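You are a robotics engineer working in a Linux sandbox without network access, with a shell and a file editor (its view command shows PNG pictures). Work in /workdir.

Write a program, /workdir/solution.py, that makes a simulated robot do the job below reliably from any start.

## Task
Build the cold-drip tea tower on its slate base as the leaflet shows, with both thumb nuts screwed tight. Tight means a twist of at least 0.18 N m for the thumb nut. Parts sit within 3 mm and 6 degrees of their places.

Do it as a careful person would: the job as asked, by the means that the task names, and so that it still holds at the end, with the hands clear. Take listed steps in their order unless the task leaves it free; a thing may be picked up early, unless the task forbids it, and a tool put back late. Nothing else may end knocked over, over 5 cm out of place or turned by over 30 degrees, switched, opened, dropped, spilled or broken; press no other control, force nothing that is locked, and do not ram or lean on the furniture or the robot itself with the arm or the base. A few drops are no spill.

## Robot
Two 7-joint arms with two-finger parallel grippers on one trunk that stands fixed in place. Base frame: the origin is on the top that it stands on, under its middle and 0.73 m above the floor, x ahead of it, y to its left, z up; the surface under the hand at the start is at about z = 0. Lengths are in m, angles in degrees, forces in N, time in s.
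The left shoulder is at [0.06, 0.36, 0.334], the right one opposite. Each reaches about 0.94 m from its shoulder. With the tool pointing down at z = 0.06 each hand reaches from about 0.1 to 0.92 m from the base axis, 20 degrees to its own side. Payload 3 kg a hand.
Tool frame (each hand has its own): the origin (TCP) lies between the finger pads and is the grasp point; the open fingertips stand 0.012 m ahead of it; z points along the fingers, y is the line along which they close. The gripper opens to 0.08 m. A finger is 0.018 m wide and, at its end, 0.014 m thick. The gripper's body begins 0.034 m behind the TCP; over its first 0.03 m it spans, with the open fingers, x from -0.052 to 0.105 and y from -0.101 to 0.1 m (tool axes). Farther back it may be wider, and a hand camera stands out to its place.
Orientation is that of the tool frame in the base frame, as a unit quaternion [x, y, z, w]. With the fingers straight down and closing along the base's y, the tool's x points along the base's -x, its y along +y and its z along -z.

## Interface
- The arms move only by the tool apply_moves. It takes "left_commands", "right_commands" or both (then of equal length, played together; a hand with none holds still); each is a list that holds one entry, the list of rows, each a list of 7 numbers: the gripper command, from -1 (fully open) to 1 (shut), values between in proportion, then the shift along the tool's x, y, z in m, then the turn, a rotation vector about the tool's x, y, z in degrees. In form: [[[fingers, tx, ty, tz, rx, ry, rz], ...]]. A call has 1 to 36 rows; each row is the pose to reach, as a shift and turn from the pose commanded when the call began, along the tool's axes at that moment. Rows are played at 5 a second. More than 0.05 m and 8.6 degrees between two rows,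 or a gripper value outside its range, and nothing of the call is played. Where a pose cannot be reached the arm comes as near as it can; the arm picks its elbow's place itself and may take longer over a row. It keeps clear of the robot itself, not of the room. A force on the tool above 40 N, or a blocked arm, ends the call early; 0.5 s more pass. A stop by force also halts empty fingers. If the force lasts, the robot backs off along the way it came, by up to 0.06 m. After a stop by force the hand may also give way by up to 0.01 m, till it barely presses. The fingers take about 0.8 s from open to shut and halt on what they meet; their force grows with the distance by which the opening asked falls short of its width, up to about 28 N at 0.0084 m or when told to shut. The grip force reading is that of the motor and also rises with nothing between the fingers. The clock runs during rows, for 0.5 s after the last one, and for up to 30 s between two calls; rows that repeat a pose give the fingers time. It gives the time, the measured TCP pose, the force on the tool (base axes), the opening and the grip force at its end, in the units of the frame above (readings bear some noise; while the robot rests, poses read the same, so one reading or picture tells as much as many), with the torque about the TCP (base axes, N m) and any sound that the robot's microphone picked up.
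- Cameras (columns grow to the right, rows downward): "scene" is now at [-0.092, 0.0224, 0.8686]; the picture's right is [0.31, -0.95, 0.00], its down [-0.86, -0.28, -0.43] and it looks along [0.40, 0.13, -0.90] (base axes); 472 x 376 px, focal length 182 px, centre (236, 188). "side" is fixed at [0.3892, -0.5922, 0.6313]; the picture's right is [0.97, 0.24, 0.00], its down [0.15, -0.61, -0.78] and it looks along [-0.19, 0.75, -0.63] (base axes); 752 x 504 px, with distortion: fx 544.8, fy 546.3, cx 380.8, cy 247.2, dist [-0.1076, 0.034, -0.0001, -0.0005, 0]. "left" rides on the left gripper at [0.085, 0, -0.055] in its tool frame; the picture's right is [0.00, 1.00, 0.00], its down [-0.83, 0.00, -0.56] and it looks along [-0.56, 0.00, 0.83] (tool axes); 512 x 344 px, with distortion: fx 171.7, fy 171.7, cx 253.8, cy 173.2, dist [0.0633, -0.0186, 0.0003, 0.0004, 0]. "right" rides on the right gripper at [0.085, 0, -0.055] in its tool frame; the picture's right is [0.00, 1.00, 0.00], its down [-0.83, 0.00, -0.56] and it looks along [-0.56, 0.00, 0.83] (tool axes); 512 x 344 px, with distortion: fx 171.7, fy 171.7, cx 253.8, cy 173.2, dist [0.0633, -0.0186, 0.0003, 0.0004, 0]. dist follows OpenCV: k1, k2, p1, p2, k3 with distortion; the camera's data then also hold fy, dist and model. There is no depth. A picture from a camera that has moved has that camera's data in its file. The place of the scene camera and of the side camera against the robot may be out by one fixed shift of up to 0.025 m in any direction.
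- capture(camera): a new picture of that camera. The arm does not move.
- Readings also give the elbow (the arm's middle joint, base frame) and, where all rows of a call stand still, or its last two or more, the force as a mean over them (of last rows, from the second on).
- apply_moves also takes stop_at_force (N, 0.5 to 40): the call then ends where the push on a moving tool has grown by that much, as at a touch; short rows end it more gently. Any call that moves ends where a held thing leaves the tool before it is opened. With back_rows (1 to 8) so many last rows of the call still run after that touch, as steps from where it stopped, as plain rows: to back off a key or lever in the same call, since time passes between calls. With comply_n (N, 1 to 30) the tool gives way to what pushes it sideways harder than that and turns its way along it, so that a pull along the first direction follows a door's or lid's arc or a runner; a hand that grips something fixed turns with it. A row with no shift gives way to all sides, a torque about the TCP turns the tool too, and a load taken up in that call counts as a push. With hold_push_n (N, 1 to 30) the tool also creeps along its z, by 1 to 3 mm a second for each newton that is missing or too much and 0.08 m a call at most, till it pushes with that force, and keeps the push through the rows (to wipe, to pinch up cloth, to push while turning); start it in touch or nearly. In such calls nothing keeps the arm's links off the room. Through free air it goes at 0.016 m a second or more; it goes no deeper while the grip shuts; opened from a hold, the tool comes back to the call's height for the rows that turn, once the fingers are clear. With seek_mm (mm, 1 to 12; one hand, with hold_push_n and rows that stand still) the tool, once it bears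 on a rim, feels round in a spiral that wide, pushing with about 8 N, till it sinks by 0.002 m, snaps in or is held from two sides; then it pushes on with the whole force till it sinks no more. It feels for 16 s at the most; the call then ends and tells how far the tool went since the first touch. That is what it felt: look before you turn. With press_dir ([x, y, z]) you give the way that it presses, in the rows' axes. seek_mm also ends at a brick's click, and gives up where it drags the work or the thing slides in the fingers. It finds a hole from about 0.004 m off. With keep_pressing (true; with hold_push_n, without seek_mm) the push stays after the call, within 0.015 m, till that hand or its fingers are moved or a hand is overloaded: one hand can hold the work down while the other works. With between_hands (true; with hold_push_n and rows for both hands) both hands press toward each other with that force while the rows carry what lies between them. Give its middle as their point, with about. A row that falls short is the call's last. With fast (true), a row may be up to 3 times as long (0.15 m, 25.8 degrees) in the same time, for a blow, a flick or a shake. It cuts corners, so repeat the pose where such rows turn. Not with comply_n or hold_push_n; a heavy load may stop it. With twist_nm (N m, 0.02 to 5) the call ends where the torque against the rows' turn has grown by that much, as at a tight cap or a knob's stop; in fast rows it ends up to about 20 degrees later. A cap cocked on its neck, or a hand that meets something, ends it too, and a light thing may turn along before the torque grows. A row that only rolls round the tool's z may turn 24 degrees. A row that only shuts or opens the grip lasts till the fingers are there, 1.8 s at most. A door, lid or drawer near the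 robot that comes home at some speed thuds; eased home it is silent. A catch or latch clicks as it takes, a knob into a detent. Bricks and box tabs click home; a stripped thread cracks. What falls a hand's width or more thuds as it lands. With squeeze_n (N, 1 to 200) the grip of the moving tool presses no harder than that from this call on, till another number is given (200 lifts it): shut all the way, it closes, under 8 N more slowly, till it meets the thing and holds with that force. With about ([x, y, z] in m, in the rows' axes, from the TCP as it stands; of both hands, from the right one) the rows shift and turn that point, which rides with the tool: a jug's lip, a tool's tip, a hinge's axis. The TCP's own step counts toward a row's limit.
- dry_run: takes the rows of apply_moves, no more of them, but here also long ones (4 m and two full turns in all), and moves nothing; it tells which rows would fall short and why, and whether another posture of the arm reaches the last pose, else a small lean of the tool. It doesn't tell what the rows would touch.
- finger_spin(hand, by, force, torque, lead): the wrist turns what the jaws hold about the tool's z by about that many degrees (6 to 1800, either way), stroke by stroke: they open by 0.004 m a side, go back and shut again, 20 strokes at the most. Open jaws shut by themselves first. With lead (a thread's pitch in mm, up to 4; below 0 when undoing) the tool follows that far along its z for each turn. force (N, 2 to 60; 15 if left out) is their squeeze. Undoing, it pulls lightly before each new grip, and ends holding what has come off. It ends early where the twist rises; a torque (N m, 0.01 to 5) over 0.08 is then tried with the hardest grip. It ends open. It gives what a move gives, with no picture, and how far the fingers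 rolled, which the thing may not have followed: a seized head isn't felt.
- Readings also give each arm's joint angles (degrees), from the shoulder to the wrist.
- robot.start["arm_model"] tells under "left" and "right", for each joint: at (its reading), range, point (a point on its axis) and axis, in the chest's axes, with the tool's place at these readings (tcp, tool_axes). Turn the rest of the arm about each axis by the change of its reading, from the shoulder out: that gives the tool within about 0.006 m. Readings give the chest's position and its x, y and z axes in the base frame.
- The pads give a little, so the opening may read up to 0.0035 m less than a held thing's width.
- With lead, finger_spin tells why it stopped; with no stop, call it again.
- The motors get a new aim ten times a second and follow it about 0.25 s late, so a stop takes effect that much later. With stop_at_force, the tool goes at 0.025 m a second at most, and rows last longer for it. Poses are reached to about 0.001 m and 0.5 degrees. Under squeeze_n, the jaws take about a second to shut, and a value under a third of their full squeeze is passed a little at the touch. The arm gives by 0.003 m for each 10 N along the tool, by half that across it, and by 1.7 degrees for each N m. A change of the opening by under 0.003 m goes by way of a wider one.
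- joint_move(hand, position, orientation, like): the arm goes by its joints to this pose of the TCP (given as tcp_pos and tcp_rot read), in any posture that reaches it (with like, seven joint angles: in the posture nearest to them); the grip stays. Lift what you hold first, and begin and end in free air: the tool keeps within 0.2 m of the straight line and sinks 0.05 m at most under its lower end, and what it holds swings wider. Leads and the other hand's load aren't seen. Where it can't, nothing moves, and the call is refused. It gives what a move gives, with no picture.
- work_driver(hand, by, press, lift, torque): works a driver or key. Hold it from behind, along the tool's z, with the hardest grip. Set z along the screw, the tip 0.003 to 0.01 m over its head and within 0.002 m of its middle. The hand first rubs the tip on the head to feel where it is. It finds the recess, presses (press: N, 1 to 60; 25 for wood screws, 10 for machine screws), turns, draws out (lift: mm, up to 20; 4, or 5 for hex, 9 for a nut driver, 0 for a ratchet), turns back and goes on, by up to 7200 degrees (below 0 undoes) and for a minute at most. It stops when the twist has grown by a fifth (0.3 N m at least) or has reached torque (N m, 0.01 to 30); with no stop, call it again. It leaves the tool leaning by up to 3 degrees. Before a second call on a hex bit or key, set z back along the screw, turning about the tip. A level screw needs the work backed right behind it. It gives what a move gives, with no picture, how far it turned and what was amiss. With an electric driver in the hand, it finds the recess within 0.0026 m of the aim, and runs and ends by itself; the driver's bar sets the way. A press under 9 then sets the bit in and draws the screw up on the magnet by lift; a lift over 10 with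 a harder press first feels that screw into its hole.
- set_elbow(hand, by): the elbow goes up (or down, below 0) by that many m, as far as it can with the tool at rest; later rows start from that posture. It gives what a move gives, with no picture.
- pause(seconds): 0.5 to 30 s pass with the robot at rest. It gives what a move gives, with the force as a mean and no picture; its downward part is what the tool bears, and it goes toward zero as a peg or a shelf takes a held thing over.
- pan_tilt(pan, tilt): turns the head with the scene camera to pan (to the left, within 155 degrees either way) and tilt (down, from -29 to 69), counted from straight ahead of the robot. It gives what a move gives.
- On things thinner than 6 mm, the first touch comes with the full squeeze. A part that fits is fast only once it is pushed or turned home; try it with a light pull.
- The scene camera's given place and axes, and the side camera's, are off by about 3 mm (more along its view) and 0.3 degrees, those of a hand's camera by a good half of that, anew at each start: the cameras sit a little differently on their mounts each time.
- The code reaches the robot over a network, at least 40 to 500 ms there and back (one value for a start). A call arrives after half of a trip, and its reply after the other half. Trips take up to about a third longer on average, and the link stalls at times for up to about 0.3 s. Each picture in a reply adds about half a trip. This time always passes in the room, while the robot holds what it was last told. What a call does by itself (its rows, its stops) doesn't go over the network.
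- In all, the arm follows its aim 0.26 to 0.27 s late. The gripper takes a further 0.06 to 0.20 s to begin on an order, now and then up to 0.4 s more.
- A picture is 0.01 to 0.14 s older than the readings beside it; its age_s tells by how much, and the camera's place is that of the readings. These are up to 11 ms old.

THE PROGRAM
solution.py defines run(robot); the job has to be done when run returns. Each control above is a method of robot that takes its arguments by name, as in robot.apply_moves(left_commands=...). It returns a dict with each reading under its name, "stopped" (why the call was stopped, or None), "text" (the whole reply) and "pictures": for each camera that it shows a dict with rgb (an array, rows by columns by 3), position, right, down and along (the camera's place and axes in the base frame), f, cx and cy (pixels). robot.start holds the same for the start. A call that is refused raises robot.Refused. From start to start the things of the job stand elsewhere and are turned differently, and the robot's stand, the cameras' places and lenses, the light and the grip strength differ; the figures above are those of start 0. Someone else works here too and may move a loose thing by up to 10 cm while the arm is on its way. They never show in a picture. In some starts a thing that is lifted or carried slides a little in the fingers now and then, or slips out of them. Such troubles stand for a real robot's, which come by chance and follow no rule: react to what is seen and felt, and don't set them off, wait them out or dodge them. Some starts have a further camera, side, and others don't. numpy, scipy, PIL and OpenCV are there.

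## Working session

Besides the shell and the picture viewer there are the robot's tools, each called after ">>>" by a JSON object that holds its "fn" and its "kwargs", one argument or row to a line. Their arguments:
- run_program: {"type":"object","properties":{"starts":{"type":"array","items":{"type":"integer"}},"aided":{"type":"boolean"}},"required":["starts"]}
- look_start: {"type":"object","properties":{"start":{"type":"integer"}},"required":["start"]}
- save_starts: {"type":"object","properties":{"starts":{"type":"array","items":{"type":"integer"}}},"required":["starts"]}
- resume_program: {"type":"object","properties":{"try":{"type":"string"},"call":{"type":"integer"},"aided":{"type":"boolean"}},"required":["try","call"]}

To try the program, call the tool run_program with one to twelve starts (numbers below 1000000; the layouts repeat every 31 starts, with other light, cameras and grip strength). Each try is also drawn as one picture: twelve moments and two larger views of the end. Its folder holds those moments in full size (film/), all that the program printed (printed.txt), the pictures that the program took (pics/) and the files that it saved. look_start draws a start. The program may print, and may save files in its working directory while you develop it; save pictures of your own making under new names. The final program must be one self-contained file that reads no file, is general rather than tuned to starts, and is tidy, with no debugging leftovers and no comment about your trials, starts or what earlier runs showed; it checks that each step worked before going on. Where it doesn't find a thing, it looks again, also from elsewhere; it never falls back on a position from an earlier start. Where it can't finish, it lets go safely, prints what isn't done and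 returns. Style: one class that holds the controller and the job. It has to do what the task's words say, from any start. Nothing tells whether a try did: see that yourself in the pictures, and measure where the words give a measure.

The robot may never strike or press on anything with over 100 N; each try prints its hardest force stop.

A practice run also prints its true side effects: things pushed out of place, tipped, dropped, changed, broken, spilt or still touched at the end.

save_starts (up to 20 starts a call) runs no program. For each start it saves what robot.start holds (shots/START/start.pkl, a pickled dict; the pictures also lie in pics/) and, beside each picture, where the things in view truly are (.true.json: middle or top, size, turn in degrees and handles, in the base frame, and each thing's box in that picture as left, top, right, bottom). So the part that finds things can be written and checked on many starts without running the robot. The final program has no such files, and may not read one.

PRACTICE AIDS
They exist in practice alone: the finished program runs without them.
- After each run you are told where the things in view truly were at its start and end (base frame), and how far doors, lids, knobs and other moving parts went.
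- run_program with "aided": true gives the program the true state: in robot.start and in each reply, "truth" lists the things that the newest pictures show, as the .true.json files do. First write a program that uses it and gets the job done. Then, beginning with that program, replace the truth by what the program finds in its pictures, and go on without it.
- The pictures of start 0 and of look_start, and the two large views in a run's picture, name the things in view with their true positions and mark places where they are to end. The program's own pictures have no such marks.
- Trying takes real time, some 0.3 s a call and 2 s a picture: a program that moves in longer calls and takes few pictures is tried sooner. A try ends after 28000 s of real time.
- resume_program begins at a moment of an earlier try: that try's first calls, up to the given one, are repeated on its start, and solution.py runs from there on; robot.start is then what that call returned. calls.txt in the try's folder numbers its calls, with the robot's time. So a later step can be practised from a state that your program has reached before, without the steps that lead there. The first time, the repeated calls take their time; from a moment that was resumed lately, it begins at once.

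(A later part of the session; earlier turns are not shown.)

```bash
cd /workdir && cat src/f_world.py
```

```text
    # ------------------------------------------------------------------ what stands where

    def standing(self, spot, foot=0.0):
        """The place (origin, axes) of an upright thing at a spot (x, y, yaw)."""
        return np.array([spot[0], spot[1], foot]), self.turn("z", np.radians(spot[2]))

    def resting(self, kind, tilt, spot):
        """The place of a part that rests on the table at a tilt, with its middle over a spot."""
        axes = self.turn("z", np.radians(spot[2])) @ self.turn("y", np.radians(tilt))
        return np.array([*spot[:2], self.waist(kind, tilt)]) - PARTS[kind][1] / 2 * axes[:, 2], axes

    @staticmethod
    def waist(kind, tilt):
        """The height of a resting part's middle."""
        return RESTS[kind][tilt][0] / 1000 if tilt else PARTS[kind][1] / 2

    def spot_of(self, place):
        return np.array([*place[0][:2], self.yaw_and_lean(place[1])[0]])

    def seat(self, along):
        """The spot that lies so far along the base from its middle."""
        return self.base + along * self.turn("z", np.radians(self.base[2]))[:, 0]

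    def bulk(self, kind, spot, foot=0.0, tilt=0):
        radius, height = PARTS[kind][:2]
        if tilt % 180:
            return [(*spot, max(height / 2, radius), radius, 0, foot, foot + self.waist(kind, tilt) + radius)]
        return [(*spot, 0, 0, radius, foot, foot + height)] + [(*spot, .07, 0, .017, foot, foot + height)] * (kind == "yoke")

    def fixtures(self):
        """The wall, the next table, the leaflet as a stack of slabs, and the base with all that is on it."""
        solids = [(0.3, -1.1, 0, 0.6, 0.5, 0, 0, 0.2), (1.29 if self.leaflet is None else self.leaflet[0] + 0.62, 0, 0, 0.5, 2, 0, 0, 2)]
        if self.leaflet is None:
            return solids + [(.64 + .28 * z, .1, 0, .15 - .28 * z, .45, 0, 0, z + .0265) for z in np.arange(.1, .26, .0265)]
        x, y, yaw = self.leaflet
        solids += [(x + .28 * z, y, yaw, .0965 - .28 * z, .22, 0, 0, z + .0265) for z in np.arange(0, .26, .0265)]
        if self.base is not None:
            solids += [(*self.base, .1, .06, 0, 0, .02)] + [(*self.seat(along), 0, 0, .004, 0, .139) for along in (-.07, .07)]
            for kind, along, _, foot in self.built:
                solids += self.bulk(kind, self.seat(along), foot)
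        return solids

    def clutter(self, *but):
        return [solid for part in self.loose if not any(part is other for other in but)
                for solid in self.bulk(part["kind"], part["spot"], 0, part["tilt"])]

    def taken(self, *but):
        """Where a loose part cannot be: the room of all other things."""
        return self.stand() + self.fixtures() + self.clutter(*but) + [(*self.leaflet + (.15, 0, 0), .2, .21, 0, 0, .1)]

    def missing(self, kind):
        """How many parts of a kind are neither built in nor known to be on the table."""
        return sum(step[0] == kind for step in STEPS[len(self.built):]) - sum(part["kind"] == kind for part in self.loose)

    def forget(self, part):
        self.loose = [other for other in self.loose if other is not part]

    def lose(self, part, how):
        """Leaves it to the next survey to find a part that may have fallen over."""
        self.forget(part)
        self.upset.add(part["kind"])
        raise RuntimeError(f"the {part['kind']} {how}")

    def parking(self, hand):
        point = np.array([-0.05, 0.78 * SIDE[hand], 0.36])
        return point, self.bearing(hand, point)

    def surroundings(self, hand, *but):
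        """All that the hand could meet while the other one is parked."""
        other = HANDS[hand == "left"]
        point, yaw = self.parking(other)
        parked = self.posture(other, point[None], np.array([yaw]), np.zeros(1))[0]
        return self.robot_solids(hand, parked) + self.fixtures() + self.clutter(*but)

    # ------------------------------------------------------------------ getting about

    def give_up(self, hand, point, rot, why):
        """Keeps later plans away from a pose that the hand could not get to."""
        self.barred.append((hand, point, rot))
        raise RuntimeError(f"the {hand} hand did not get through: {why}")

    def straighten(self, hand):
        """Brings the elbow back upright in small steps, with the tool at rest."""
        point, rot = self.order[hand]
        yaw, lean = self.yaw_and_lean(rot)
        goal, room = self.posture(hand, point[None], np.array([yaw]), np.array([lean]))
        steps = max(int(np.abs(goal[0] - self.joints(hand)).max() / 0.7 + 0.5), 1) if room[0] > 0 else 0
        for like in np.degrees(np.linspace(self.joints(hand), goal[0], steps + 1)[1:]):
            try:
                self.call("joint_move", hand=hand, position=point.tolist(), like=like.tolist(),
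                          orientation=Rotation.from_matrix(rot).as_quat().tolist())
            except self.robot.Refused:
                break
        if self.gap(self.pose(hand), self.order[hand]) > 0.0025:
            self.order[hand] = self.pose(hand)
        self.check_grip(hand)

    def travel(self, hand, point, yaw, lean=0.0):
        """Goes to the pose over the top of anything that may stand on the table."""
        ceiling = 0.14 if self.base is None else 0.08
        solids = self.robot_solids(hand) + self.fixtures() + [(.3, .1, 0, .45, .6, 0, 0, ceiling)]
        for _ in range(2):
            way = self.route(hand, point, yaw, lean, solids)
            stopped = self.play(hand, way + way[-1:] * 2) if way else "no way"
            if stopped not in (None, "no way", "not there"):
                raise RuntimeError(f"the {hand} hand was held up: {stopped}")
            if not stopped:
                self.order[hand] = way[-1]
            self.straighten(hand)
            if not stopped:
                return
        self.give_up(hand, point, self.attitude(yaw, lean), stopped)

    def park(self, hand):
        point, yaw = self.parking(hand)
        if np.linalg.norm(self.pose(hand)[0] - point) > 0.03:
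            self.travel(hand, point, yaw)

    def use(self, hand):
        self.park(HANDS[hand == "left"])

    def settle(self, hand, point, rot):
        """Goes straight to the pose."""
        for _ in range(2):
            stopped = self.slide(hand, point, rot, 0.015)
            if stopped not in (None, "not there"):
                raise RuntimeError(f"the {hand} hand was held up: {stopped}")
            if self.gap(self.pose(hand), (point, rot)) < 0.0025:
                return
        self.give_up(hand, point, rot, "not there")

    def rise(self, hand, by):
        stopped = by and self.slide(hand, self.order[hand][0] + by * UP, step=0.015)
        if stopped and stopped != "not there":
            raise RuntimeError(f"the {hand} hand was held up: {stopped}")

    def grip(self, hand, opening, **options):
        self.opening[hand] = opening
        self.play(hand, [self.order[hand]], **options)

    # ------------------------------------------------------------------ looking

    def view(self, hand):
        picture = self.call("capture", camera=hand)["pictures"][hand]
        return self.develop(hand, picture, self.pose(hand), self.state[hand + "_grip_width"])

    def view_from(self, hand, eye, yaw, lean, target):
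        """A list with a picture of the target, from as near to the asked place as the arm can go; empty if it can't."""
        out, swing, leans = (grid.ravel() for grid in np.meshgrid(np.arange(-.15, .16, .05), np.arange(-60, 61, 20),
                                                                  (0, 10, 22, 34, 46)))
        eyes = eye + np.outer(out, self.turn("z", np.radians(self.bearing(hand, eye)))[:, 0])
        rots = self.attitude(yaw + swing, leans)
        points = eyes - rots @ CAMERA[0]
        rays = (target - eyes) / np.linalg.norm(target - eyes, axis=1, keepdims=True)
        aside = np.degrees(np.arccos(np.clip((rays * (rots @ CAMERA[1])).sum(1), -1, 1)))
        joints, room = self.posture(hand, points, yaw + swing, leans)
        gaps = self.clearance(hand, joints, self.surroundings(hand), 0.08)
        cost = 300 * np.abs(out) + 0.5 * np.abs(swing) + 0.3 * np.abs(leans - lean) + 2 * np.maximum(aside - 26, 0)
        cost[(room < 5) | (gaps < 0.03) | (aside > 40)] = np.inf
        best = np.argmin(cost)
        if np.isinf(cost[best]):
            return []
        self.use(hand)
        self.opening[hand] = 0.08
        dip = max(0.125 - points[best, 2], 0)
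        try:
            self.travel(hand, points[best] + dip * UP, yaw + swing[best], leans[best])
        except RuntimeError:
            return []
        self.rise(hand, -dip)
        view = self.view(hand)
        self.rise(hand, dip)
        return [view]

    def overview(self, hand, shift=0.0):
        views = []
        for x, y, yaw in SURVEY[hand]:
            views += self.view_from(hand, np.array([x - shift, y + shift, 0.42]), yaw + 500 * shift, 34, np.array([x, y, 0]))
        return views

    def close_views(self, target, height):
        """Two pictures of a point from different sides and from that height over it, or else from higher up."""
        views = []
        hands = sorted(HANDS, key=lambda hand: abs(np.linalg.norm((target - SHOULDER[hand])[:2]) - 0.5))
        for z, hand, swing in ((height + more, hand, swing) for more in (0, 0.04, 0.1) for hand in hands for swing in (-50, 50)):
            if len(views) < 2:
                yaw = self.bearing(hand, target) + swing
                views += self.view_from(hand, target + self.turn("z", np.radians(yaw)) @ (-0.35 * z, 0, z), yaw, 10, target)
        return views

    def take_stock(self, views):
        """Looks for the leaflet, the base and the parts that are missing; returns whether all are now known."""
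        if self.leaflet is None:
            score, spot = self.search(SIGNS["leaflet"], views, (.45, .8, -.35, .55))[0]
            if score < 0.4:
                return False
            self.leaflet = spot
        if self.base is None:
            score, spot = self.search(SIGNS["base"], views, TABLE, self.stand() + self.fixtures())[0]
            if score < 0.5:
                return False
            self.base = self.spot_of(self.fit(SHAPES["base"], self.standing(spot), views, FLAT * 5)[0])
        for kind in PARTS:
            decoys = [(*spot, 0, 0, 0.01, 0, 0.01) for what, spot in self.decoys if what == kind]
            for _ in range(self.missing(kind)):
                tilts = [0] + [tilt for tilt in RESTS.get(kind, ()) if kind in self.upset and (kind, tilt) in SIGNS]
                score, spot, tilt = max(((*self.search(self.looks(SIGNS, kind, tilt), views, TABLE, self.taken() + decoys)[0], tilt)
                                         for tilt in tilts), key=lambda item: item[0])
                self.note("stock", kind, tilt, score, spot)
                if score > 0.4:
                    self.loose.append(dict(kind=kind, spot=spot, tilt=tilt, unsure=kind in self.upset))
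        return not any(self.missing(kind) for kind in PARTS)

    @staticmethod
    def looks(table, kind, tilt):
        return table.get((kind, tilt), table[kind])

    def survey(self):
        """Looks over the table, and again from elsewhere while something is missing."""
        views = []
        for shift in (0, 0.06, -0.06):
            for hand in HANDS:
                views += self.overview(hand, shift)
            if views and self.take_stock(views):
                return
            self.decoys = self.decoys if shift == 0 else []
            self.upset |= {kind for kind in PARTS if shift and self.missing(kind)}
        if self.base is None:
            raise RuntimeError("the slate base and the leaflet were not both found")

    def calibrate(self, hand):
        """Learns how the hand's camera sits on its mount, from pictures of the base out of three directions."""
        views, middle = [], np.array([*self.base[:2], 0.02])
        for swing, height, lean in ((-90, 0.28, 10), (0, 0.22, 0), (90, 0.28, 10)):
            yaw = self.bearing(hand, middle) + swing
            views += self.view_from(hand, middle + self.turn("z", np.radians(yaw)) @ (-0.04, 0, height), yaw, lean, middle)
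        if views:
            self.find_base(views)
            place, _ = self.fit(SHAPES["base"], self.standing(self.base), views, FLAT + STEADY, calibrate=True)
            self.base = self.spot_of(place)

    def tower(self):
        """The shape of the base with all that is on it."""
        shape = {colour: list(drums) for colour, drums in SHAPES["base"].items()}
        for kind, along, _, level in self.built:
            for colour, drums in SHAPES[kind].items():
                shape.setdefault(colour, []).extend(np.add(drums, 1000 * np.array([along, 0, 0, 0, level, level])))
        return shape

    def past_load(self, view):
        """The view without what the held part hides."""
        if not self.held:
            return view
        origin, axes = self.joined(view["tool"], self.held["place"])
        free = view["free"].copy()
        for *_, half_x, half_y, radius, foot, top in self.bulk(self.held["part"]["kind"], np.zeros(3)):
            corners = np.vstack([self.loop(0, half_x, half_y, radius + 0.001, 40) + z * UP for z in (foot, top)])
            cv2.fillConvexPoly(free, cv2.convexHull(np.round(self.project(view, origin + corners @ axes.T)).astype(np.int32)), 0)
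        return dict(view, free=free)

    def find_base(self, views):
        """Brings the base's spot up to date, also if it has been moved."""
        shape, views = self.tower(), [self.past_load(view) for view in views]
        place, met = self.fit(shape, self.standing(self.base), views, FLAT)
        if met < 0.3:
            x, y, yaw = self.base
            spot = self.search(SIGNS["base"], views, (x - .13, x + .13, y - .13, y + .13))[0][1]
            spot[2] = yaw + (spot[2] - yaw + 90) % 180 - 90
            other, better = self.fit(shape, self.standing(spot), views, FLAT * 5, (9, 5, 2.5, 2))
            if better > met + 0.1:
                place, met = other, better
        self.note("basemet", met)
        if met < 0.15:
            raise RuntimeError("the base is not where it was")
        self.base = self.spot_of(place)

    def match(self, kind, tilt, spot, views):
        """Fits a part that rests at a tilt near a spot; returns the share of its outline that is met, and its spot."""
        middle, slack = PARTS[kind][1] / 2 * UP, FLAT * (2, 2, 0, 0, 0, 8 if tilt else 2)
        (origin, axes), met = self.fit(self.looks(SHAPES, kind, tilt), self.resting(kind, tilt, spot), views, slack,
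                                       pivot=middle, level=True)
        return met, self.spot_of((origin + axes @ middle, axes))

    def find(self, part, views):
        """Brings a loose part's spot up to date; returns whether the pictures show it."""
        kind, tilt, (x, y, yaw) = part["kind"], part["tilt"], part["spot"]
        for reach in (0.012, 0.13):
            found = self.search(self.looks(SIGNS, kind, tilt), views, (x - reach, x + reach, y - reach, y + reach), self.taken(part))
            fits = []
            for score, spot in found + [(0, part["spot"].copy())]:
                spot[2] = yaw + (spot[2] - yaw + 90) % 180 - 90 if kind == "yoke" else yaw
                fits.append((*self.match(kind, tilt, spot, views), score))
            met, spot, score = max(fits, key=lambda item: item[0] + 0.1 * item[2])
            self.note("seen", kind, reach, met, score)
            if met > (0.25 if score > 0.35 else 0.35 if np.hypot(spot[0] - x, spot[1] - y) < 0.006 else 0.5):
                part["spot"] = spot
                return True
        return False

    def how_it_lies(self, part, views):
        """The best fit of a part at any tilt, as (merit, tilt, spot)."""
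        kind, (x, y, _) = part["kind"], part["spot"]
        fits = [(0, 0, part["spot"])]
        for tilt in (0, *RESTS.get(kind, ())):
            signs = self.looks(SIGNS, kind, tilt)
            for score, spot in self.search(signs, views, (x - .07, x + .07, y - .07, y + .07), self.taken(part)):
                for yaw in range(0, 360, 30) if tilt % 180 and len(signs[1]) == 1 else spot[2:]:
                    met, fitted = self.match(kind, tilt, (*spot[:2], yaw), views)
                    self.note("lies", kind, tilt, met, score, fitted)
                    fits.append((met * score, tilt, fitted))
        merit, tilt, spot = max(fits, key=lambda item: item[0])
        if kind == "thumb nut" and tilt != 90:
            # Its outline is much the same either way up, but upside down it shows its dark hole.
            rings = np.array([self.loop(0, 0, 0, radius, 16) + (*spot[:2], PARTS[kind][1]) for radius in (0.003, 0.0072)])
            inner, outer = np.prod([self.sample(view["rgb"], self.project(view, rings)).mean((1, 2)) for view in views], axis=0)
            self.note("hole", (inner / outer) ** (1 / len(views)))
            tilt = 180 if inner < 0.58 ** len(views) * outer else 0
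        return merit, tilt, spot

    def examine(self, part):
        """Looks closely at a part that may have fallen over."""
        views = self.close_views(np.array([*part["spot"][:2], 0.02]), 0.08 + PARTS[part["kind"]][1])
        if views:
            merit, tilt, spot = self.how_it_lies(part, views)
            if merit < 0.15:
                self.decoys.append((part["kind"], part["spot"]))
                self.lose(part, "is not where it seemed to be")
            part.update(tilt=tilt, spot=spot, unsure=False)
```

```bash
cd /workdir && cat src/g_job.py
```

```text
    # ------------------------------------------------------------------ planning

    @staticmethod
    def fingertip(lean):
        """How far the fingers reach below the grip."""
        return 0.012 * np.cos(np.radians(lean)) + 0.009 * np.sin(np.radians(abs(lean)))

    def holds(self, kind, lean):
        """The ways to hold an upright part: where the grip is (in the axes of the tool's yaw), and the yaws against it."""
        height = PARTS[kind][2] + self.fingertip(lean)
        if kind != "yoke":
            return [(np.array([0, 0, height]), ALL_ROUND)]
        return [(np.array([0, aside, height]), np.array([skew, skew + 180.0]))
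                for skew in (0, 20, -20, 40, -40) for aside in (-0.0325, 0.0325)]

    def turnings(self, kind, tilt, goal):
        """The ways to take a part and to set it down at a tilt, each as (hold, lean) before and after."""
        if not tilt:
            return [((hold, lean), (hold, lean)) for lean in LEANS for hold in self.holds(kind, lean)]
        middle, ways = self.waist(kind, tilt) * UP, []
        along = (RESTS[kind][tilt][1] / 1000 - PARTS[kind][1] / 2) * UP
        for sign, lean in ((sign, lean) for sign in (1, -1) for lean in LEANS if tilt == 180 or abs(sign * tilt - lean) < 105):
            grip = middle + self.turn("y", np.radians(sign * tilt)) @ along
            grip[2] = max(grip[2], self.fingertip(lean) + 0.002)
            # Both ends of a pillar are alike.
            facing = np.array([0.0, 180] if kind == "pillar" else [90.0 - 90 * sign])
            ideal = lean + sign * (goal - tilt)
            later = np.clip(ideal, *((-25, 55) if kind == "thumb nut" else (-35, 70)))
            if abs(later - ideal) > 11.5:
                continue
            after = self.waist(kind, goal) * UP + self.turn("y", np.radians(later - lean)) @ (grip - middle)
            # A slim part that is only moved may be taken askew.
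            for skew in (0, 25, -25, 45, -45) if goal == tilt < 180 and PARTS[kind][3] < 0.03 else (0,):
                hold = self.turn("z", np.radians(-skew)) @ grip, facing + skew if tilt % 180 else ALL_ROUND
                ways.append(((hold, lean), ((after, facing if goal % 180 else ALL_ROUND), later)))
        return ways

    def merits(self, hand, kind, offset, yaws, lean, spot, feet, solids):
        """For each yaw, how well the hand can hold the part at a spot over a span of heights; below 0 if it can't."""
        grips = np.array([*spot[:2], 0]) + self.turn("z", np.radians(yaws)) @ offset
        points = np.vstack([grips + foot * UP for foot in np.linspace(*feet, 4)])
        joints, room = self.posture(hand, points, np.tile(yaws, 4), np.full(len(points), float(lean)))
        gap = self.clearance(hand, joints, solids, self.gape(kind)).reshape(4, -1).min(0)
        room = room.reshape(4, -1).min(0)
        comfort = np.minimum(gap, 0.04) + 0.0005 * np.minimum(room, 25) - 2e-5 * np.abs(self.twist(hand, grips, yaws))
        return np.minimum(np.minimum(gap / 0.015, (room - 2) / 8), 1 + comfort)

    def stance(self, hand, kind, hold, lean, spot, feet, solids):
        """The merit of the hold's best yaw, and that yaw; one amid other good ones is preferred."""
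        merits = self.merits(hand, kind, hold[0], spot[2] + hold[1], lean, spot, feet, solids)
        best = np.argmax(merits + 0.03 * sum(np.roll(np.clip(merits, -1, 1), by) for by in (-2, -1, 1, 2)))
        return merits[best], hold[1][best]

    @staticmethod
    def gape(kind):
        return min(PARTS[kind][3] + 0.02, 0.08)

    def around_seat(self, hand, part, step):
        """The surroundings of a step's seat, without what is stacked under it."""
        seat = self.seat(step[1])[:2]
        return [solid for solid in self.surroundings(hand, part)
                if self.distance(np.array([*seat, solid[7]]), [solid]) > 0.04 * (solid[7] < step[3] + 0.001)]

    def approach(self, step):
        """The height of a part's foot from which it comes straight down onto its seat."""
        return max(step[2], 0.145) + 0.02

    def plan(self, part, step):
        """Chooses hand and hold, and whether the part goes to its seat or first to a handier spot; None if it can't be had."""
        if part["tilt"]:
            return self.plan_relay(part, HANDS)[1]
        kind, seat, feet = part["kind"], self.seat(step[1]), (step[3], self.approach(step))
        merit, plan, placing = 0.1, None, {hand: -9 for hand in HANDS}
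        for lean in (lean for lean in LEANS if abs(lean) <= (25 if kind == "thumb nut" else 35)):
            for hand in HANDS:
                here, there = self.surroundings(hand, part), self.around_seat(hand, part, step)
                for rank, hold in enumerate(self.holds(kind, lean)):
                    pick, pick_yaw = self.stance(hand, kind, hold, lean, part["spot"], (0, LIFT), here)
                    put, put_yaw = self.stance(hand, kind, hold, lean, seat, feet, there)
                    placing[hand] = max(placing[hand], put - 0.01 * abs(lean))
                    worth = min(pick, put) + 0.1 * (pick + put) - 0.006 * abs(lean) - 0.02 * (rank // 2)
                    if worth > merit:
                        merit, plan = worth, dict(hand=hand, lean=lean, hold=hold, pick_yaw=pick_yaw, put_yaw=put_yaw, relay=None)
            if merit > 0.95:
                return plan
        placer = max(HANDS, key=placing.get)
        if placing[placer] < -0.25:
            raise RuntimeError(f"the seat of the {kind} is out of reach")
        ease, other = self.plan_relay(part, [placer])
        return other if plan is None or 1.2 * min(ease, placing[placer]) - 0.5 > merit else plan

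    def takings(self, part, goal, *gone):
        """The ways to take a part towards a tilt with some things gone, best first: (merit, plan, hold and lean after)."""
        kind, ways = part["kind"], []
        for hand in HANDS:
            here = self.surroundings(hand, part, *gone)
            for (hold, lean), after in self.turnings(kind, part["tilt"], goal):
                merit, yaw = self.stance(hand, kind, hold, lean, part["spot"], (0, LIFT), here)
                ways.append((merit, dict(hand=hand, lean=lean, hold=hold, pick_yaw=yaw), after))
        return sorted(ways, key=lambda way: 0.002 * abs(way[1]["lean"]) + 5 * abs(way[1]["hold"][0][1]) - way[0])

    @staticmethod
    def goals(kind, tilt):
        """The tilts at which a part may be set down, best first: nearer to upright by one turn of the hand, or as it is."""
        return (0,) if not tilt else (min(RESTS[kind]) if tilt == 180 else 0, tilt)

    def plan_relay(self, part, takers, away=None):
        """How well, and how, a part can be moved to a spot on the table from which one of the takers can go on."""
        merit, plan = 0.1, None
        for goal in self.goals(part["kind"], part["tilt"]):
            for pick, way, after in self.takings(part, goal)[:4]:
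                if pick > merit + 0.05:
                    ease, relay = self.relay(part, way["hand"], *after, goal, takers, away)
                    if min(pick, ease) > merit:
                        merit, plan = min(pick, ease), dict(way, relay=relay)
            if merit > 0.3:
                break
        return merit, plan

    def make_room(self, part):
        """A neighbour that keeps the hands from a part, and the plan that takes it away."""
        others = sorted((other for other in self.loose if other is not part),
                        key=lambda other: -np.linalg.norm((other["spot"] - part["spot"])[:2]))
        enough = min(self.takings(part, part["tilt"], *others)[0][0], 0.3)
        blockers = others if enough > 0.15 else []
        for other in list(blockers):
            rest = [blocker for blocker in blockers if blocker is not other]
            if self.takings(part, part["tilt"], *rest)[0][0] >= enough:
                blockers = rest
        for other in reversed(blockers):
            plan = self.plan_relay(other, HANDS, part["spot"])[1]
            if plan:
                return other, plan
        raise RuntimeError(f"the {part['kind']} is out of reach")

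    def relay(self, part, hand, hold, lean, tilt, takers, away):
        """How well, and where, a hold can set a part down on a free spot that a taker can reach and that is far from away."""
        kind = part["kind"]
        here = {each: self.surroundings(each, part) for each in HANDS}
        spots = np.stack(np.meshgrid(np.arange(.1, .6, .02), np.arange(-.4, .58, .02), 0.0), -1).reshape(-1, 3)
        space = self.distance(spots + 0.01 * UP, here[hand]) - (0.087 if kind == "yoke" else PARTS[kind][:1 + bool(tilt)].max())
        scores = np.minimum(space, 0.14 if tilt else 0.08) - (space < 0.015)
        scores -= 0.03 * np.linalg.norm(spots[:, :2] - part["spot"][:2], axis=1)
        strain = {each: np.maximum(np.abs(np.linalg.norm((spots - SHOULDER[each])[:, :2], axis=1) - 0.53) - 0.16, 0) for each in HANDS}
        scores -= 0.5 * strain[hand] + np.min([strain[taker] for taker in takers], axis=0)
        if away is not None:
            scores -= np.linalg.norm((spots - away)[:, :2], axis=1) < 0.24
        yaws = range(0, 360 if tilt % 180 else 180 if kind == "yoke" else 1, 45)
        onward = [take for take, _ in self.turnings(kind, tilt, self.goals(kind, tilt)[0]) if tilt or not take[1]][:4 if tilt else 2]
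        best = (0, None)
        for _ in range(16):
            x, y, _ = spots[np.argmax(scores)]
            scores[np.hypot(spots[:, 0] - x, spots[:, 1] - y) < 0.05] = -9
            for spot in (np.array([x, y, yaw]) for yaw in yaws):
                ease, yaw = self.stance(hand, kind, hold, lean, spot, (0, LIFT), here[hand])
                if ease > best[0]:
                    ease = min(ease, max(self.stance(taker, kind, *take, spot, (0, LIFT), here[taker])[0]
                                         for taker in takers for take in onward))
                if ease > best[0]:
                    best = (ease, dict(hand=hand, hold=hold, lean=lean, tilt=tilt, spot=spot, yaw=yaw))
            if best[0] > (0.6 if part["tilt"] else 1) or scores.max() < -0.5:
                break
        return best

    def tool_at(self, plan, spot, yaw, foot):
        """The tool's pose when the planned hold has the part at a spot."""
        yaw = spot[2] + yaw
        point = np.array([*spot[:2], foot]) + self.turn("z", np.radians(yaw)) @ plan["hold"][0]
        return point, self.attitude(yaw, plan["lean"])

    def go_over(self, plan, spot, yaw, foot):
        self.travel(plan["hand"], self.tool_at(plan, spot, yaw, foot)[0], spot[2] + yaw, plan["lean"])

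    # ------------------------------------------------------------------ picking up

    def pick(self, part, plan):
        """Takes the part and lifts it; returns False if it has been moved and needs a new plan."""
        kind, hand, yaw = part["kind"], plan["hand"], plan["pick_yaw"]
        planned = part["spot"].copy()
        self.use(hand)
        self.opening[hand] = self.gape(kind)
        self.go_over(plan, planned, yaw, LIFT)
        for height in (LIFT,) if part["tilt"] else (LIFT, 0.03):
            if not self.find(part, [self.view(hand)]):
                self.decoys.append((kind, part["spot"]))
                self.lose(part, "is not where it was")
            if np.linalg.norm((part["spot"] - planned) * (1, 1, 0.001)) > 0.01:
                part["unsure"] = bool(part["tilt"])
                self.rise(hand, LIFT - height)
                return False
            self.settle(hand, *self.tool_at(plan, part["spot"], yaw, 0.03))
        point, rot = self.tool_at(plan, part["spot"], yaw, 0)
        if self.sink(hand, point[2], 0.003) and self.pose(hand)[0][2] > point[2] + 0.002:
            self.lose(part, "was in the fingers' way")
        self.settle(hand, point, rot)
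        self.grip(hand, 0, squeeze_n=200)
        if abs(self.state[hand + "_grip_width"] - PARTS[kind][3]) > (0.008 if part["tilt"] else 0.004):
            self.lose(part, "did not lie right between the fingers")
        self.note_hold(hand, part, plan)
        self.rise(hand, LIFT)
        return True

    def note_hold(self, hand, part, plan):
        """Notes where the part is between the fingers while it still stands on the table."""
        kind, view = part["kind"], self.view(hand)
        point, rot = view["tool"]
        spot = part["spot"].copy()
        if kind != "yoke":
            spot[:2] -= rot[:2, 1] * ((spot[:2] - point[:2]) @ rot[:2, 1])
            spot[2] = self.yaw_and_lean(rot)[0]
        place = self.resting(kind, part["tilt"], part["spot"] if part["tilt"] else spot)
        seen, met = self.fit(SHAPES[kind], place, [view], FLAT if kind == "yoke" else FLAT * (1, 0.25, 0, 0, 0, 0))
        if met > 0.4 and not part["tilt"]:
            place = seen if kind == "yoke" else self.joined(place, (self.within(place, seen)[0] * (0.5, 1, 0), np.eye(3)))
        self.held = dict(hand=hand, part=part, plan=plan, place=self.within(view["tool"], place))
        self.held["seen"], self.held["met"] = self.in_fingers(view, self.held["place"])
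        radius, height = PARTS[kind][:2]
        if kind == "yoke":
            balls = [((x, 0, 0.007), 0.017) for x in (-.07, -.04, .04, .07)] + [((0, y, 0.007), 0.017) for y in (-.022, .022)]
        else:
            balls = [((x * radius, y * radius, z), 0.3 * radius) for z in np.linspace(0.3 * radius, height - 0.3 * radius, 3)
                     for x, y in ((.7, 0), (-.7, 0), (0, .7), (0, -.7))]
        origin, axes = self.held["place"]
        self.load[hand] = [(*(origin + axes @ centre), size) for centre, size in balls]

    @staticmethod
    def within(frame, place):
        """A place as seen from a frame."""
        return frame[1].T @ (place[0] - frame[0]), frame[1].T @ place[1]

    @staticmethod
    def joined(frame, place):
        """A place given in a frame, as seen from outside."""
        return frame[0] + frame[1] @ place[0], frame[1] @ place[1]

    def in_fingers(self, view, place):
        """The held part's place in the tool's frame, as the picture shows it, and the share of its outline that is met."""
        kind = self.held["part"]["kind"]
        slack = np.array([.002, .0003, .002, .003, .03, 0]) + (kind == "yoke") * np.array([0, .001, 0, .03, 0, .05])
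        place, met = self.fit(SHAPES[kind], self.joined(view["tool"], place), [view], slack,
                              pivot=-place[1].T @ place[0])
        return self.within(view["tool"], place), met

    # ------------------------------------------------------------------ putting down

    def sink(self, hand, height, step, force=3):
        """Goes straight down to a height; returns whether it touched something on the way."""
        return self.slide(hand, [*self.order[hand][0][:2], height], step=step, stop_at_force=force) not in (None, "not there")

    def lower(self, hand, foot, step=0.002, force=3):
        """Lowers the held part till its foot is at a height; returns whether it touched something on the way."""
        return self.sink(hand, self.pose(hand)[0][2] + foot - self.foot(hand), step, force)

    def push_home(self, hand, entry, home):
        """Lowers the held part as long as it keeps going; returns the height at which its foot came to rest."""
        if entry - home > 0.015:
            if self.lower(hand, entry - 0.008, force=2) and self.foot(hand) < entry + 0.002:
                return self.foot(hand)
            self.lower(hand, home + 0.006, 0.004, force=10)
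        last = np.inf
        while self.lower(hand, home - 0.006, force=4):
            foot = self.foot(hand)
            if foot < home + 0.0015 or foot > last - 0.0007:
                return foot
            last = foot
        raise RuntimeError("the part met nothing at its seat")

    def carry(self, hand, spot, foot):
        """Brings the held part's foot right over a spot, with the part upright."""
        self.settle(hand, *self.aim(hand, spot, foot))

    def release(self, hand):
        self.load[hand] = self.held = None
        self.grip(hand, min(self.state[hand + "_grip_width"] + 0.014, 0.08))

    def aim(self, hand, spot, foot):
        """The tool's pose, at about its present yaw, that has the held part upright at a spot."""
        origin, axes = self.held["place"]
        yaw = self.spot_of((origin, self.order[hand][1] @ axes))[2]
        if self.held["part"]["kind"] == "yoke":
            yaw += (spot[2] - yaw + 90) % 180 - 90
        rot = self.turn("z", np.radians(yaw)) @ axes.T
        return np.array([*spot[:2], foot]) - rot @ origin, rot

    def foot(self, hand):
        return self.joined(self.pose(hand), self.held["place"])[0][2]

    def check_hold(self, view):
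        """Follows the part if it has slid or tilted in the fingers."""
        held, kind = self.held, self.held["part"]["kind"]
        before = held["seen"]
        fits = [(*self.in_fingers(view, (before[0] + slid * UP, before[1])), slid) for slid in (0, 0.004, 0.008)]
        seen, met, _ = max(fits, key=lambda fit: fit[1] - 8 * fit[2])
        self.note("hold", met, self.within(before, seen))
        if met < 0.7 * held["met"]:
            return
        if kind not in ("pillar", "yoke"):
            # Their pictures tell nothing sure along the line of sight, so only a slide along the fingers is taken.
            middle = np.mean([drum[4:] for drums in SHAPES[kind].values() for drum in drums]) / 1000
            old, new = (origin + middle * axes[:, 2] - CAMERA[0] for origin, axes in (before, seen))
            slid = new[2] * old[0] / new[0] - old[2]
            seen = before[0] + slid * (slid > 0.002) * UP, before[1]
            self.note("slid", slid)
        held.update(seen=seen, place=self.joined(held["place"], self.within(before, seen)))

    def set_down(self, relay):
        """Sets the held part down on the table."""
        hand, part = relay["hand"], self.held["part"]
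        self.go_over(relay, relay["spot"], relay["yaw"], LIFT)
        height = relay["hold"][0][2]
        if not self.sink(hand, height + 0.02, 0.005):
            self.sink(hand, height - 0.005, 0.002)
        if self.pose(hand)[0][2] > height + 0.015:
            raise RuntimeError(f"the {part['kind']} met something on its way down")
        self.release(hand)
        part.update(spot=relay["spot"], tilt=relay["tilt"], unsure=bool(part["tilt"]))
        self.rise(hand, LIFT)

    def insert(self, plan, step):
        """Lines the held part up with its seat and lowers it home, feeling round for the way in if need be."""
        kind, along, entry, rest = step
        hand = plan["hand"]
        self.go_over(plan, self.seat(along), plan["put_yaw"], self.approach(step))
        self.line_up(hand, along, self.approach(step))
        centre, deepest, tries = np.zeros(3), entry - 0.003, 0
        while tries < len(NUDGES):
            self.carry(hand, self.seat(along) + centre, entry + 0.008)
            nudge = centre + self.turn("z", np.radians(self.seat(along)[2] + plan["put_yaw"])) @ NUDGES[tries]
            self.line_up(hand, along, entry + 0.007, nudge)
            foot = self.push_home(hand, entry, rest)
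            self.note("lowered", foot - rest, nudge * (1000, 1000, 1))
            if foot < rest + 0.0025:
                return
            tries += 1
            if foot < deepest:
                # It went in part of the way, so the seat lies where the part now is.
                self.check_hold(self.view(hand))
                origin, axes = self.joined(self.pose(hand), self.held["place"])
                centre = np.array([*(origin + axes[:, 2] * (entry - foot) / 2 - self.seat(along))[:2], nudge[2]])
                deepest, tries = foot - 0.006, int(kind != "pillar")
            self.rise(hand, entry + 0.008 - self.foot(hand))
            if abs(self.yaw_and_lean(self.order[hand][1])[1] - plan["lean"]) > 10:
                break
        raise RuntimeError(f"the {kind} did not go in")

    def line_up(self, hand, along, foot, nudge=0):
        """Looks at the base and the held part, and brings the part over its seat."""
        view = self.view(hand)
        self.find_base([view])
        self.check_hold(view)
        self.carry(hand, self.seat(along) + nudge, foot)

    def note(self, *what):
        pass
```

```bash
cd /workdir && cat src/h_main.py; cat dev/harness.py; cat dev/m_right.py; cat dev/build.sh dev/lg.sh dev/res2.sh
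```

```text
    # ------------------------------------------------------------------ the nuts

    def stroke(self, hand, step):
        """The yaw from which the hand can turn furthest clockwise on a nut, and how far."""
        seat = self.seat(step[1])
        yaws = self.bearing(hand, seat) - 45 * SIDE[hand] + np.arange(130, -131, -10)
        good = self.merits(hand, step[0], np.zeros(3), yaws, 0, seat, (NUT_GRIP, 0.2), self.around_seat(hand, None, step)) > 0.9
        bounds = np.flatnonzero(np.diff(np.r_[0, good, 0])).reshape(-1, 2)
        first, end = bounds[np.argmax(np.diff(bounds))] if len(bounds) else (0, 1)
        return yaws[first], min(yaws[first] - yaws[end - 1], 170)

    def roll(self, hand, angle, pace, goal=None, **options):
        """Turns the tool clockwise about its own axis, or back; returns why it was stopped, or None."""
        point, rot = self.order[hand]
        shift = 0 if goal is None else goal - point
        shares = np.linspace(0, 1, int(abs(angle) / pace) + 2)[1:]
        return self.play(hand, [(point + t * shift, rot @ self.turn("z", np.radians(t * angle))) for t in shares], **options)

    def wind_back(self, hand, point, yaw):
        """Rolls the open fingers back round the nut for the next stroke."""
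        self.opening[hand] = 0.04
        self.roll(hand, -((yaw - self.yaw_and_lean(self.order[hand][1])[0] + 60) % 360 - 60), 22, point)

    def tighten(self, hand, point, yaw):
        """Twists the nut with the hardest grip; returns whether the wrist felt it resist well over what is asked."""
        for twist in (0.36, 0.27):
            self.wind_back(hand, point, yaw)
            self.grip(hand, 0, squeeze_n=200)
            if abs(self.state[hand + "_grip_width"] - PARTS["thumb nut"][3]) > 0.004:
                raise RuntimeError("the fingers did not close on the thumb nut")
            stopped = self.roll(hand, 40, 2, twist_nm=twist)
            self.grip(hand, 0.04)
            self.note("tighten", twist, stopped)
            if stopped and "torque grew" in stopped:
                return True
        return False

    def screw(self, step, last):
        """Runs a nut that sits on its rod down stroke by stroke, and tightens it."""
        strokes = {hand: self.stroke(hand, step) for hand in HANDS}
        hand = max(HANDS, key=lambda hand: strokes[hand][1] + 60 * (hand == last))
        yaw, span = strokes[hand]
        if span < 30:
            raise RuntimeError("there is no room to turn the thumb nut")
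        self.use(hand)
        self.opening[hand] = 0.046
        self.travel(hand, np.array([*self.seat(step[1])[:2], 0.19]), yaw)
        view = self.view(hand)
        self.find_base([view])
        if not self.shows(step, [view]):
            self.confirm([])
            return
        self.settle(hand, np.array([*self.seat(step[1])[:2], 0.17]), self.attitude(yaw))
        if self.sink(hand, NUT_GRIP, 0.003):
            raise RuntimeError("the fingers met something beside the thumb nut")
        point, turned = np.array([*self.seat(step[1])[:2], NUT_GRIP]), 0
        while turned < 4000:
            reply = self.call("finger_spin", hand=hand, by=float(span), lead=LEAD, force=10, torque=0.25)
            turned += reply.get("fingers rolled", 0)
            self.order[hand] = self.pose(hand)
            if "nothing" in str(reply["stopped"]):
                raise RuntimeError("the fingers lost the thumb nut")
            # The fingers swing round the nut's axis, so it lies about halfway between the ends of a stroke.
            point[:2] = (point[:2] + self.pose(hand)[0][:2]) / 2
            if (reply["stopped"] or turned > 2400) and self.tighten(hand, point, yaw):
                self.built[-1] = (*step[:3], NUT_TIGHT)
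                self.note("turned", turned)
                self.rise(hand, 0.06)
                self.note("placed", self.view(hand))
                return
            turned += 30 * bool(reply["stopped"])
            self.wind_back(hand, point, yaw)
        raise RuntimeError("the thumb nut did not get tight")

    # ------------------------------------------------------------------ the job

    def shows(self, step, views):
        """Whether the pictures show a step's part on its seat."""
        kind, along, _, foot = step
        place = self.standing(self.seat(along), foot)
        seen, met = self.fit(SHAPES[kind], place, views, np.array([.001, .001, .002 if kind == "thumb nut" else .001, 0, 0, 0]))
        self.note("shows", kind, met, 1000 * (seen[0] - place[0]))
        return met > 0.3 and np.linalg.norm((seen[0] - place[0])[:2]) < 0.003

    def confirm(self, views):
        """Checks that the last part is on its seat, also from other sides; if it isn't, its step is open again."""
        kind, along, _, foot = step = self.built[-1]
        if views and self.shows(step, views):
            return
        for view in self.close_views(np.array([*self.seat(along)[:2], foot + PARTS[kind][1]]), 0.13):
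            self.find_base([view])
            if self.shows(step, [view]):
                return
        self.built.pop()
        self.upset.add(kind)
        raise RuntimeError(f"the {kind} is not to be seen on its seat")

    def add(self, step):
        """Takes a part to its seat, or to a handier spot on the table; returns the hand that did it."""
        kind = step[0]
        if self.missing(kind):
            # A part that has slipped and is nowhere on the table may have dropped into its seat.
            self.built.append(step)
            return self.confirm([])
        part = min((part for part in self.loose if part["kind"] == kind),
                   key=lambda part: np.linalg.norm(part["spot"][:2] - self.seat(step[1])[:2]))
        if part["unsure"]:
            self.examine(part)
        plan = self.plan(part, step)
        if plan is None:
            part, plan = self.make_room(part)
        hand = plan["hand"]
        self.note("plan", step, part, plan)
        if not self.pick(part, plan):
            return hand
        if plan["relay"]:
            self.set_down(plan["relay"])
            return hand
        self.insert(plan, step)
        self.release(hand)
        self.forget(part)
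        self.built.append(step)
        self.rise(hand, max(0.06, 0.17 - self.pose(hand)[0][2]))
        view = self.view(hand)
        self.note("placed", view)
        # The filter is hidden in the chamber, so the depth at which it was felt to rest is its check.
        if kind != "filter":
            self.confirm([view])
        return hand

    def loose_nut(self):
        return bool(self.built) and self.built[-1][0] == "thumb nut" and self.built[-1][3] > NUT_TIGHT

    def let_go(self):
        """Puts what is held back where it was taken from, and takes the open hands up."""
        if self.held:
            plan, part = self.held["plan"], self.held["part"]
            self.rise(plan["hand"], max(0.16 - self.foot(plan["hand"]), 0))
            self.set_down(dict(plan, spot=part["spot"], tilt=part["tilt"], yaw=plan["pick_yaw"]))
            part["unsure"] = True
        for hand in HANDS:
            if self.opening[hand] == 0:
                self.release(hand)
            self.rise(hand, max(0.34 - self.pose(hand)[0][2], 0))

    def take_bearings(self):
        """Frees the hands and looks over the table; the first time, it also learns how the cameras sit."""
        self.let_go()
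        self.survey()
        for hand in reversed(HANDS):
            if not self.mount[hand].any():
                self.calibrate(hand)

    def build(self):
        """Works through the leaflet's steps, and starts over from a fresh look after each setback."""
        hand, setbacks, shaken = None, [], True
        for _ in range(80):
            try:
                if shaken:
                    self.take_bearings()
                    shaken = False
                if self.loose_nut():
                    self.screw(self.built[-1], hand)
                elif len(self.built) < len(STEPS):
                    hand = self.add(STEPS[len(self.built)])
                else:
                    return
            except (RuntimeError, self.robot.Refused) as trouble:
                print("Setback:", trouble)
                self.note("setback", trouble)
                setbacks.append(len(self.built))
                shaken = True
                if setbacks.count(len(self.built)) > 6:
                    return

    def withdraw(self):
        """Leaves with empty hands, well clear of the tower."""
        for action in (self.let_go, lambda: self.park("left"), lambda: self.park("right")):
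            try:
                action()
            except (RuntimeError, self.robot.Refused) as trouble:
                print("Setback:", trouble)

    def run(self):
        self.build()
        self.withdraw()
        undone = ["tighten the thumb nut"] * self.loose_nut() + [f"fit the {step[0]}" for step in STEPS[len(self.built):]]
        print("Not done: " + ", ".join(undone) if undone else "The tower is built and both thumb nuts are tight.")

import pickle, time, contextlib, traceback, base64
NAME = {'slate base': 'base', 'globe lid': 'lid'}
def mm(v): return np.round(np.array(v, float) * 1000, 1).tolist()
class Dev(TeaTower):
    KEEP = ('opening', 'load', 'mount', 'leaflet', 'base', 'loose', 'built', 'held', 'barred', 'decoys', 'upset')
    def __init__(s, robot):
        super().__init__(robot); s.shots = []; s.n = 0; s.marks = {}; s.tag = ''; s.seen = {}; s.f = open('log.txt', 'w', buffering=1)
    def say(s, *a): print(f"{s.n:4d} {s.state['t']:6.1f}", *a, file=s.f)
    def call(s, control, **a):
        r = super().call(control, **a); s.n += 1
        if control in ('capture',): return r
        h = a.get('hand') or ('left' if 'left_commands' in a else 'right' if 'right_commands' in a else None)
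        if h is None: s.say(control, a, r.get('left_mean force'), r.get('right_mean force')); return r
        st = s.state; p, R = s.pose(h); rows = a.get(h + '_commands', [[]])[0]
        opts = {k: v for k, v in a.items() if 'commands' not in k and k not in ('hand', 'position', 'orientation', 'like')}
        extra = {k: v for k, v in r.items() if k not in s.robot.start and 'joints allow' not in k and 'mean force' not in k and not k.startswith('stopped')}
        s.say('   ', h[0], control if not rows else f'{len(rows)}r', opts or '', 'p', mm(p), np.round(s.yaw_and_lean(R), 1).tolist(), 'F', st[h + '_force'], 'T', st[h + '_ft_torque'],
              'w', st[h + '_grip_width'], st[h + '_gripper_force'], 'q', np.round(st[h + '_joint angles']).astype(int).tolist(), (r['stopped'] or '')[:95], extra or '')
        return r
    def play(s, hand, poses, **o):
        r = super().play(hand, poses, **o)
        if not r: s.say('MISS', len(poses), mm(s.pose(hand)[0] - poses[-1][0]), np.round(Rotation.from_matrix(s.pose(hand)[1] @ poses[-1][1].T).as_rotvec(degrees=True), 2).tolist())
        return r
    def view(s, hand):
        v = super().view(hand); d = dict(s.state['pictures'][hand])
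        who = [f.name for f in traceback.extract_stack()[-5:-1]]
        d.update(cam=hand, tag=who[-1], who=who, truth=s.state.get('truth'), n=s.n, t=s.state['t'], step=len(s.built), rgb=cv2.imencode('.png', d['rgb'])[1],
                 belief=pickle.loads(pickle.dumps({k: getattr(s, k) for k in s.KEEP})))
        for t in d['truth'] or []: s.seen[t['name'], t['tilt'] > 3] = t
        for h in HANDS: d[h + '_pose'] = s.pose(h); d[h + '_w'] = s.state[h + '_grip_width']
        s.say('PIC', len(s.shots), hand, d['tag']); s.shots.append(d); return v
    def true(s, kind, near):
        ts = [t for t in s.state.get('truth') or [] if NAME.get(t['name'], t['name']) == kind]
        return min(ts, key=lambda t: np.linalg.norm(np.array(t['centre'][:2]) - near[:2])) if ts else None
    def err(s, kind, spot):
        t = s.true(kind, spot)
        if t is None: return ''
        return f"err {mm(spot[:2] - t['centre'][:2])}" + (f" {(spot[2] - t['yaw'] + 90) % 180 - 90:.1f}" if kind in ('base', 'yoke') else '') + f" z {t['foot_top_z']} tilt {t['tilt']}"
    def find_base(s, views):
        super().find_base(views); s.say('BASE', np.round(s.base, 4).tolist(), s.err('base', s.base))
    def find(s, part, views):
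        old = part['spot'].copy(); r = super().find(part, views); s.say('FIND', part['kind'], r, 'moved', mm(part['spot'][:2] - old[:2]), s.err(part['kind'], part['spot'])); return r
    def take_stock(s, views):
        r = super().take_stock(views); s.say('STOCK missing', r, 'leaflet', s.leaflet, 'base', s.base, [(p['kind'], mm(p['spot'][:2]), p['tilt']) for p in s.loose]); return r
    def calibrate(s, hand):
        super().calibrate(hand); s.say('CAL', hand, mm(s.mount[hand]), s.err('base', s.base))
    def examine(s, part):
        super().examine(part); s.say('EXAMINED', part['kind'], part['tilt'], part['spot'], s.err(part['kind'], part['spot']))
    def mark(s, name):
        s.marks[s.n] = pickle.dumps({k: getattr(s, k) for k in s.KEEP}); s.say('MARK', name)
    def add(s, step):
        s.mark(f'===== {step}'); return super().add(step)
    def take_bearings(s):
        s.mark('recover'); s.seen = {}; super().take_bearings(); s.say('TRUTH', [(t['name'], t['centre'], t['tilt']) for t in s.seen.values() if t['tilt'] > 3])
    def screw(s, *a):
        s.mark('screw'); return super().screw(*a)
    def note(s, what, *a):
        if what == 'plan':
            p = a[2]; s.say('PLAN', p['hand'], 'lean', p['lean'], 'yaws', p['pick_yaw'], p.get('put_yaw'), 'relay', p['relay'] and [p['relay'][k] for k in ('spot', 'tilt', 'lean', 'yaw')], 'at', mm(a[1]['spot'][:2]), a[1]['tilt'])
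        elif what == 'hold':
            k = s.held['part']['kind']; pl = s.joined(s.pose(s.held['hand']), s.held['place']); mid = pl[0] + pl[1][:, 2] * PARTS[k][1] / 2
            t = s.true(k, mid)
            s.say('HOLD', k, 'met %.2f' % a[0], 'change', mm(a[1][0]), np.round(Rotation.from_matrix(a[1][1]).as_rotvec(degrees=True), 1).tolist(),
                  t and f"err {mm(mid - t['centre'])} tilt {t['tilt']}")
        elif what == 'placed':
            k, along, _, rest = s.built[-1]; t = s.true(k, s.seat(along)); b = s.true('base', s.base)
            if t and b:
                u = np.array([np.cos(np.radians(b['yaw'])), np.sin(np.radians(b['yaw']))]); u *= np.sign(u @ s.turn('z', np.radians(s.base[2]))[:2, 0])
                s.say('PLACED', k, mm(np.array(t['centre'][:2]) - b['centre'][:2] - along * u), t['foot_top_z'], 'tilt', t['tilt'], 'yaw', t['yaw'], b['yaw'])
        else: s.say(what.upper(), *[np.round(x, 4) if isinstance(x, (float, np.ndarray)) else x for x in a])
    def main(s): s.run()
def run(robot):
    np.set_printoptions(suppress=True, linewidth=200, precision=4)
    s = Main(robot); t0 = time.process_time()
    if STATE: s.__dict__.update(pickle.loads(base64.b64decode(STATE)))
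    try: s.main()
    except Exception as e: s.say('EXC', traceback.format_exc()); print('EXC', repr(e))
    print('built', len(s.built), 'cpu', round(time.process_time() - t0))
    pickle.dump(s.shots, open('shots.pkl', 'wb')); pickle.dump(s.marks, open('marks.pkl', 'wb'))
STATE = None
Main = Dev
class Main(Dev):
    def main(s):
        s.loose=[]; s.upset=set(PARTS); s.run()
#!/bin/bash
cd /workdir; cat src/[a-z]_*.py "$@" > solution.py
#!/bin/bash
# lg.sh run from to : compact log
sed -E "s/ T \[[^]]*\]//; s/'stop_at_force'/saf/; s/, the force on the tool changed.*/ TOUCH/; s/\{'(left|right) hand out of reach, approached as far as the arm can'/{OOR/; s/, /,/g" /workdir/runs/$1/log.txt | awk -v a=${2:-0} -v b=${3:-99999} '($1+0>=a && $1+0<=b && $1 ~ /^[0-9]+$/) || ($1 !~ /^[0-9]+$/ && b==99999)' | grep -v -E " PIC | MISS " | cut -c1-${W:-190}
#!/bin/bash
# res2.sh run main.py : build with the belief of that run's last picture
cd /workdir; python3 - "$@" <<'Q'
import sys,pickle,base64
b=pickle.load(open(f'/workdir/runs/{sys.argv[1]}/shots.pkl','rb'))[-1]['belief']
open('/workdir/tmp/state.py','w').write(f"STATE = {base64.b64encode(pickle.dumps(b))!r}\n")
Q
shift 1; dev/build.sh dev/harness.py "$@" tmp/state.py
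```

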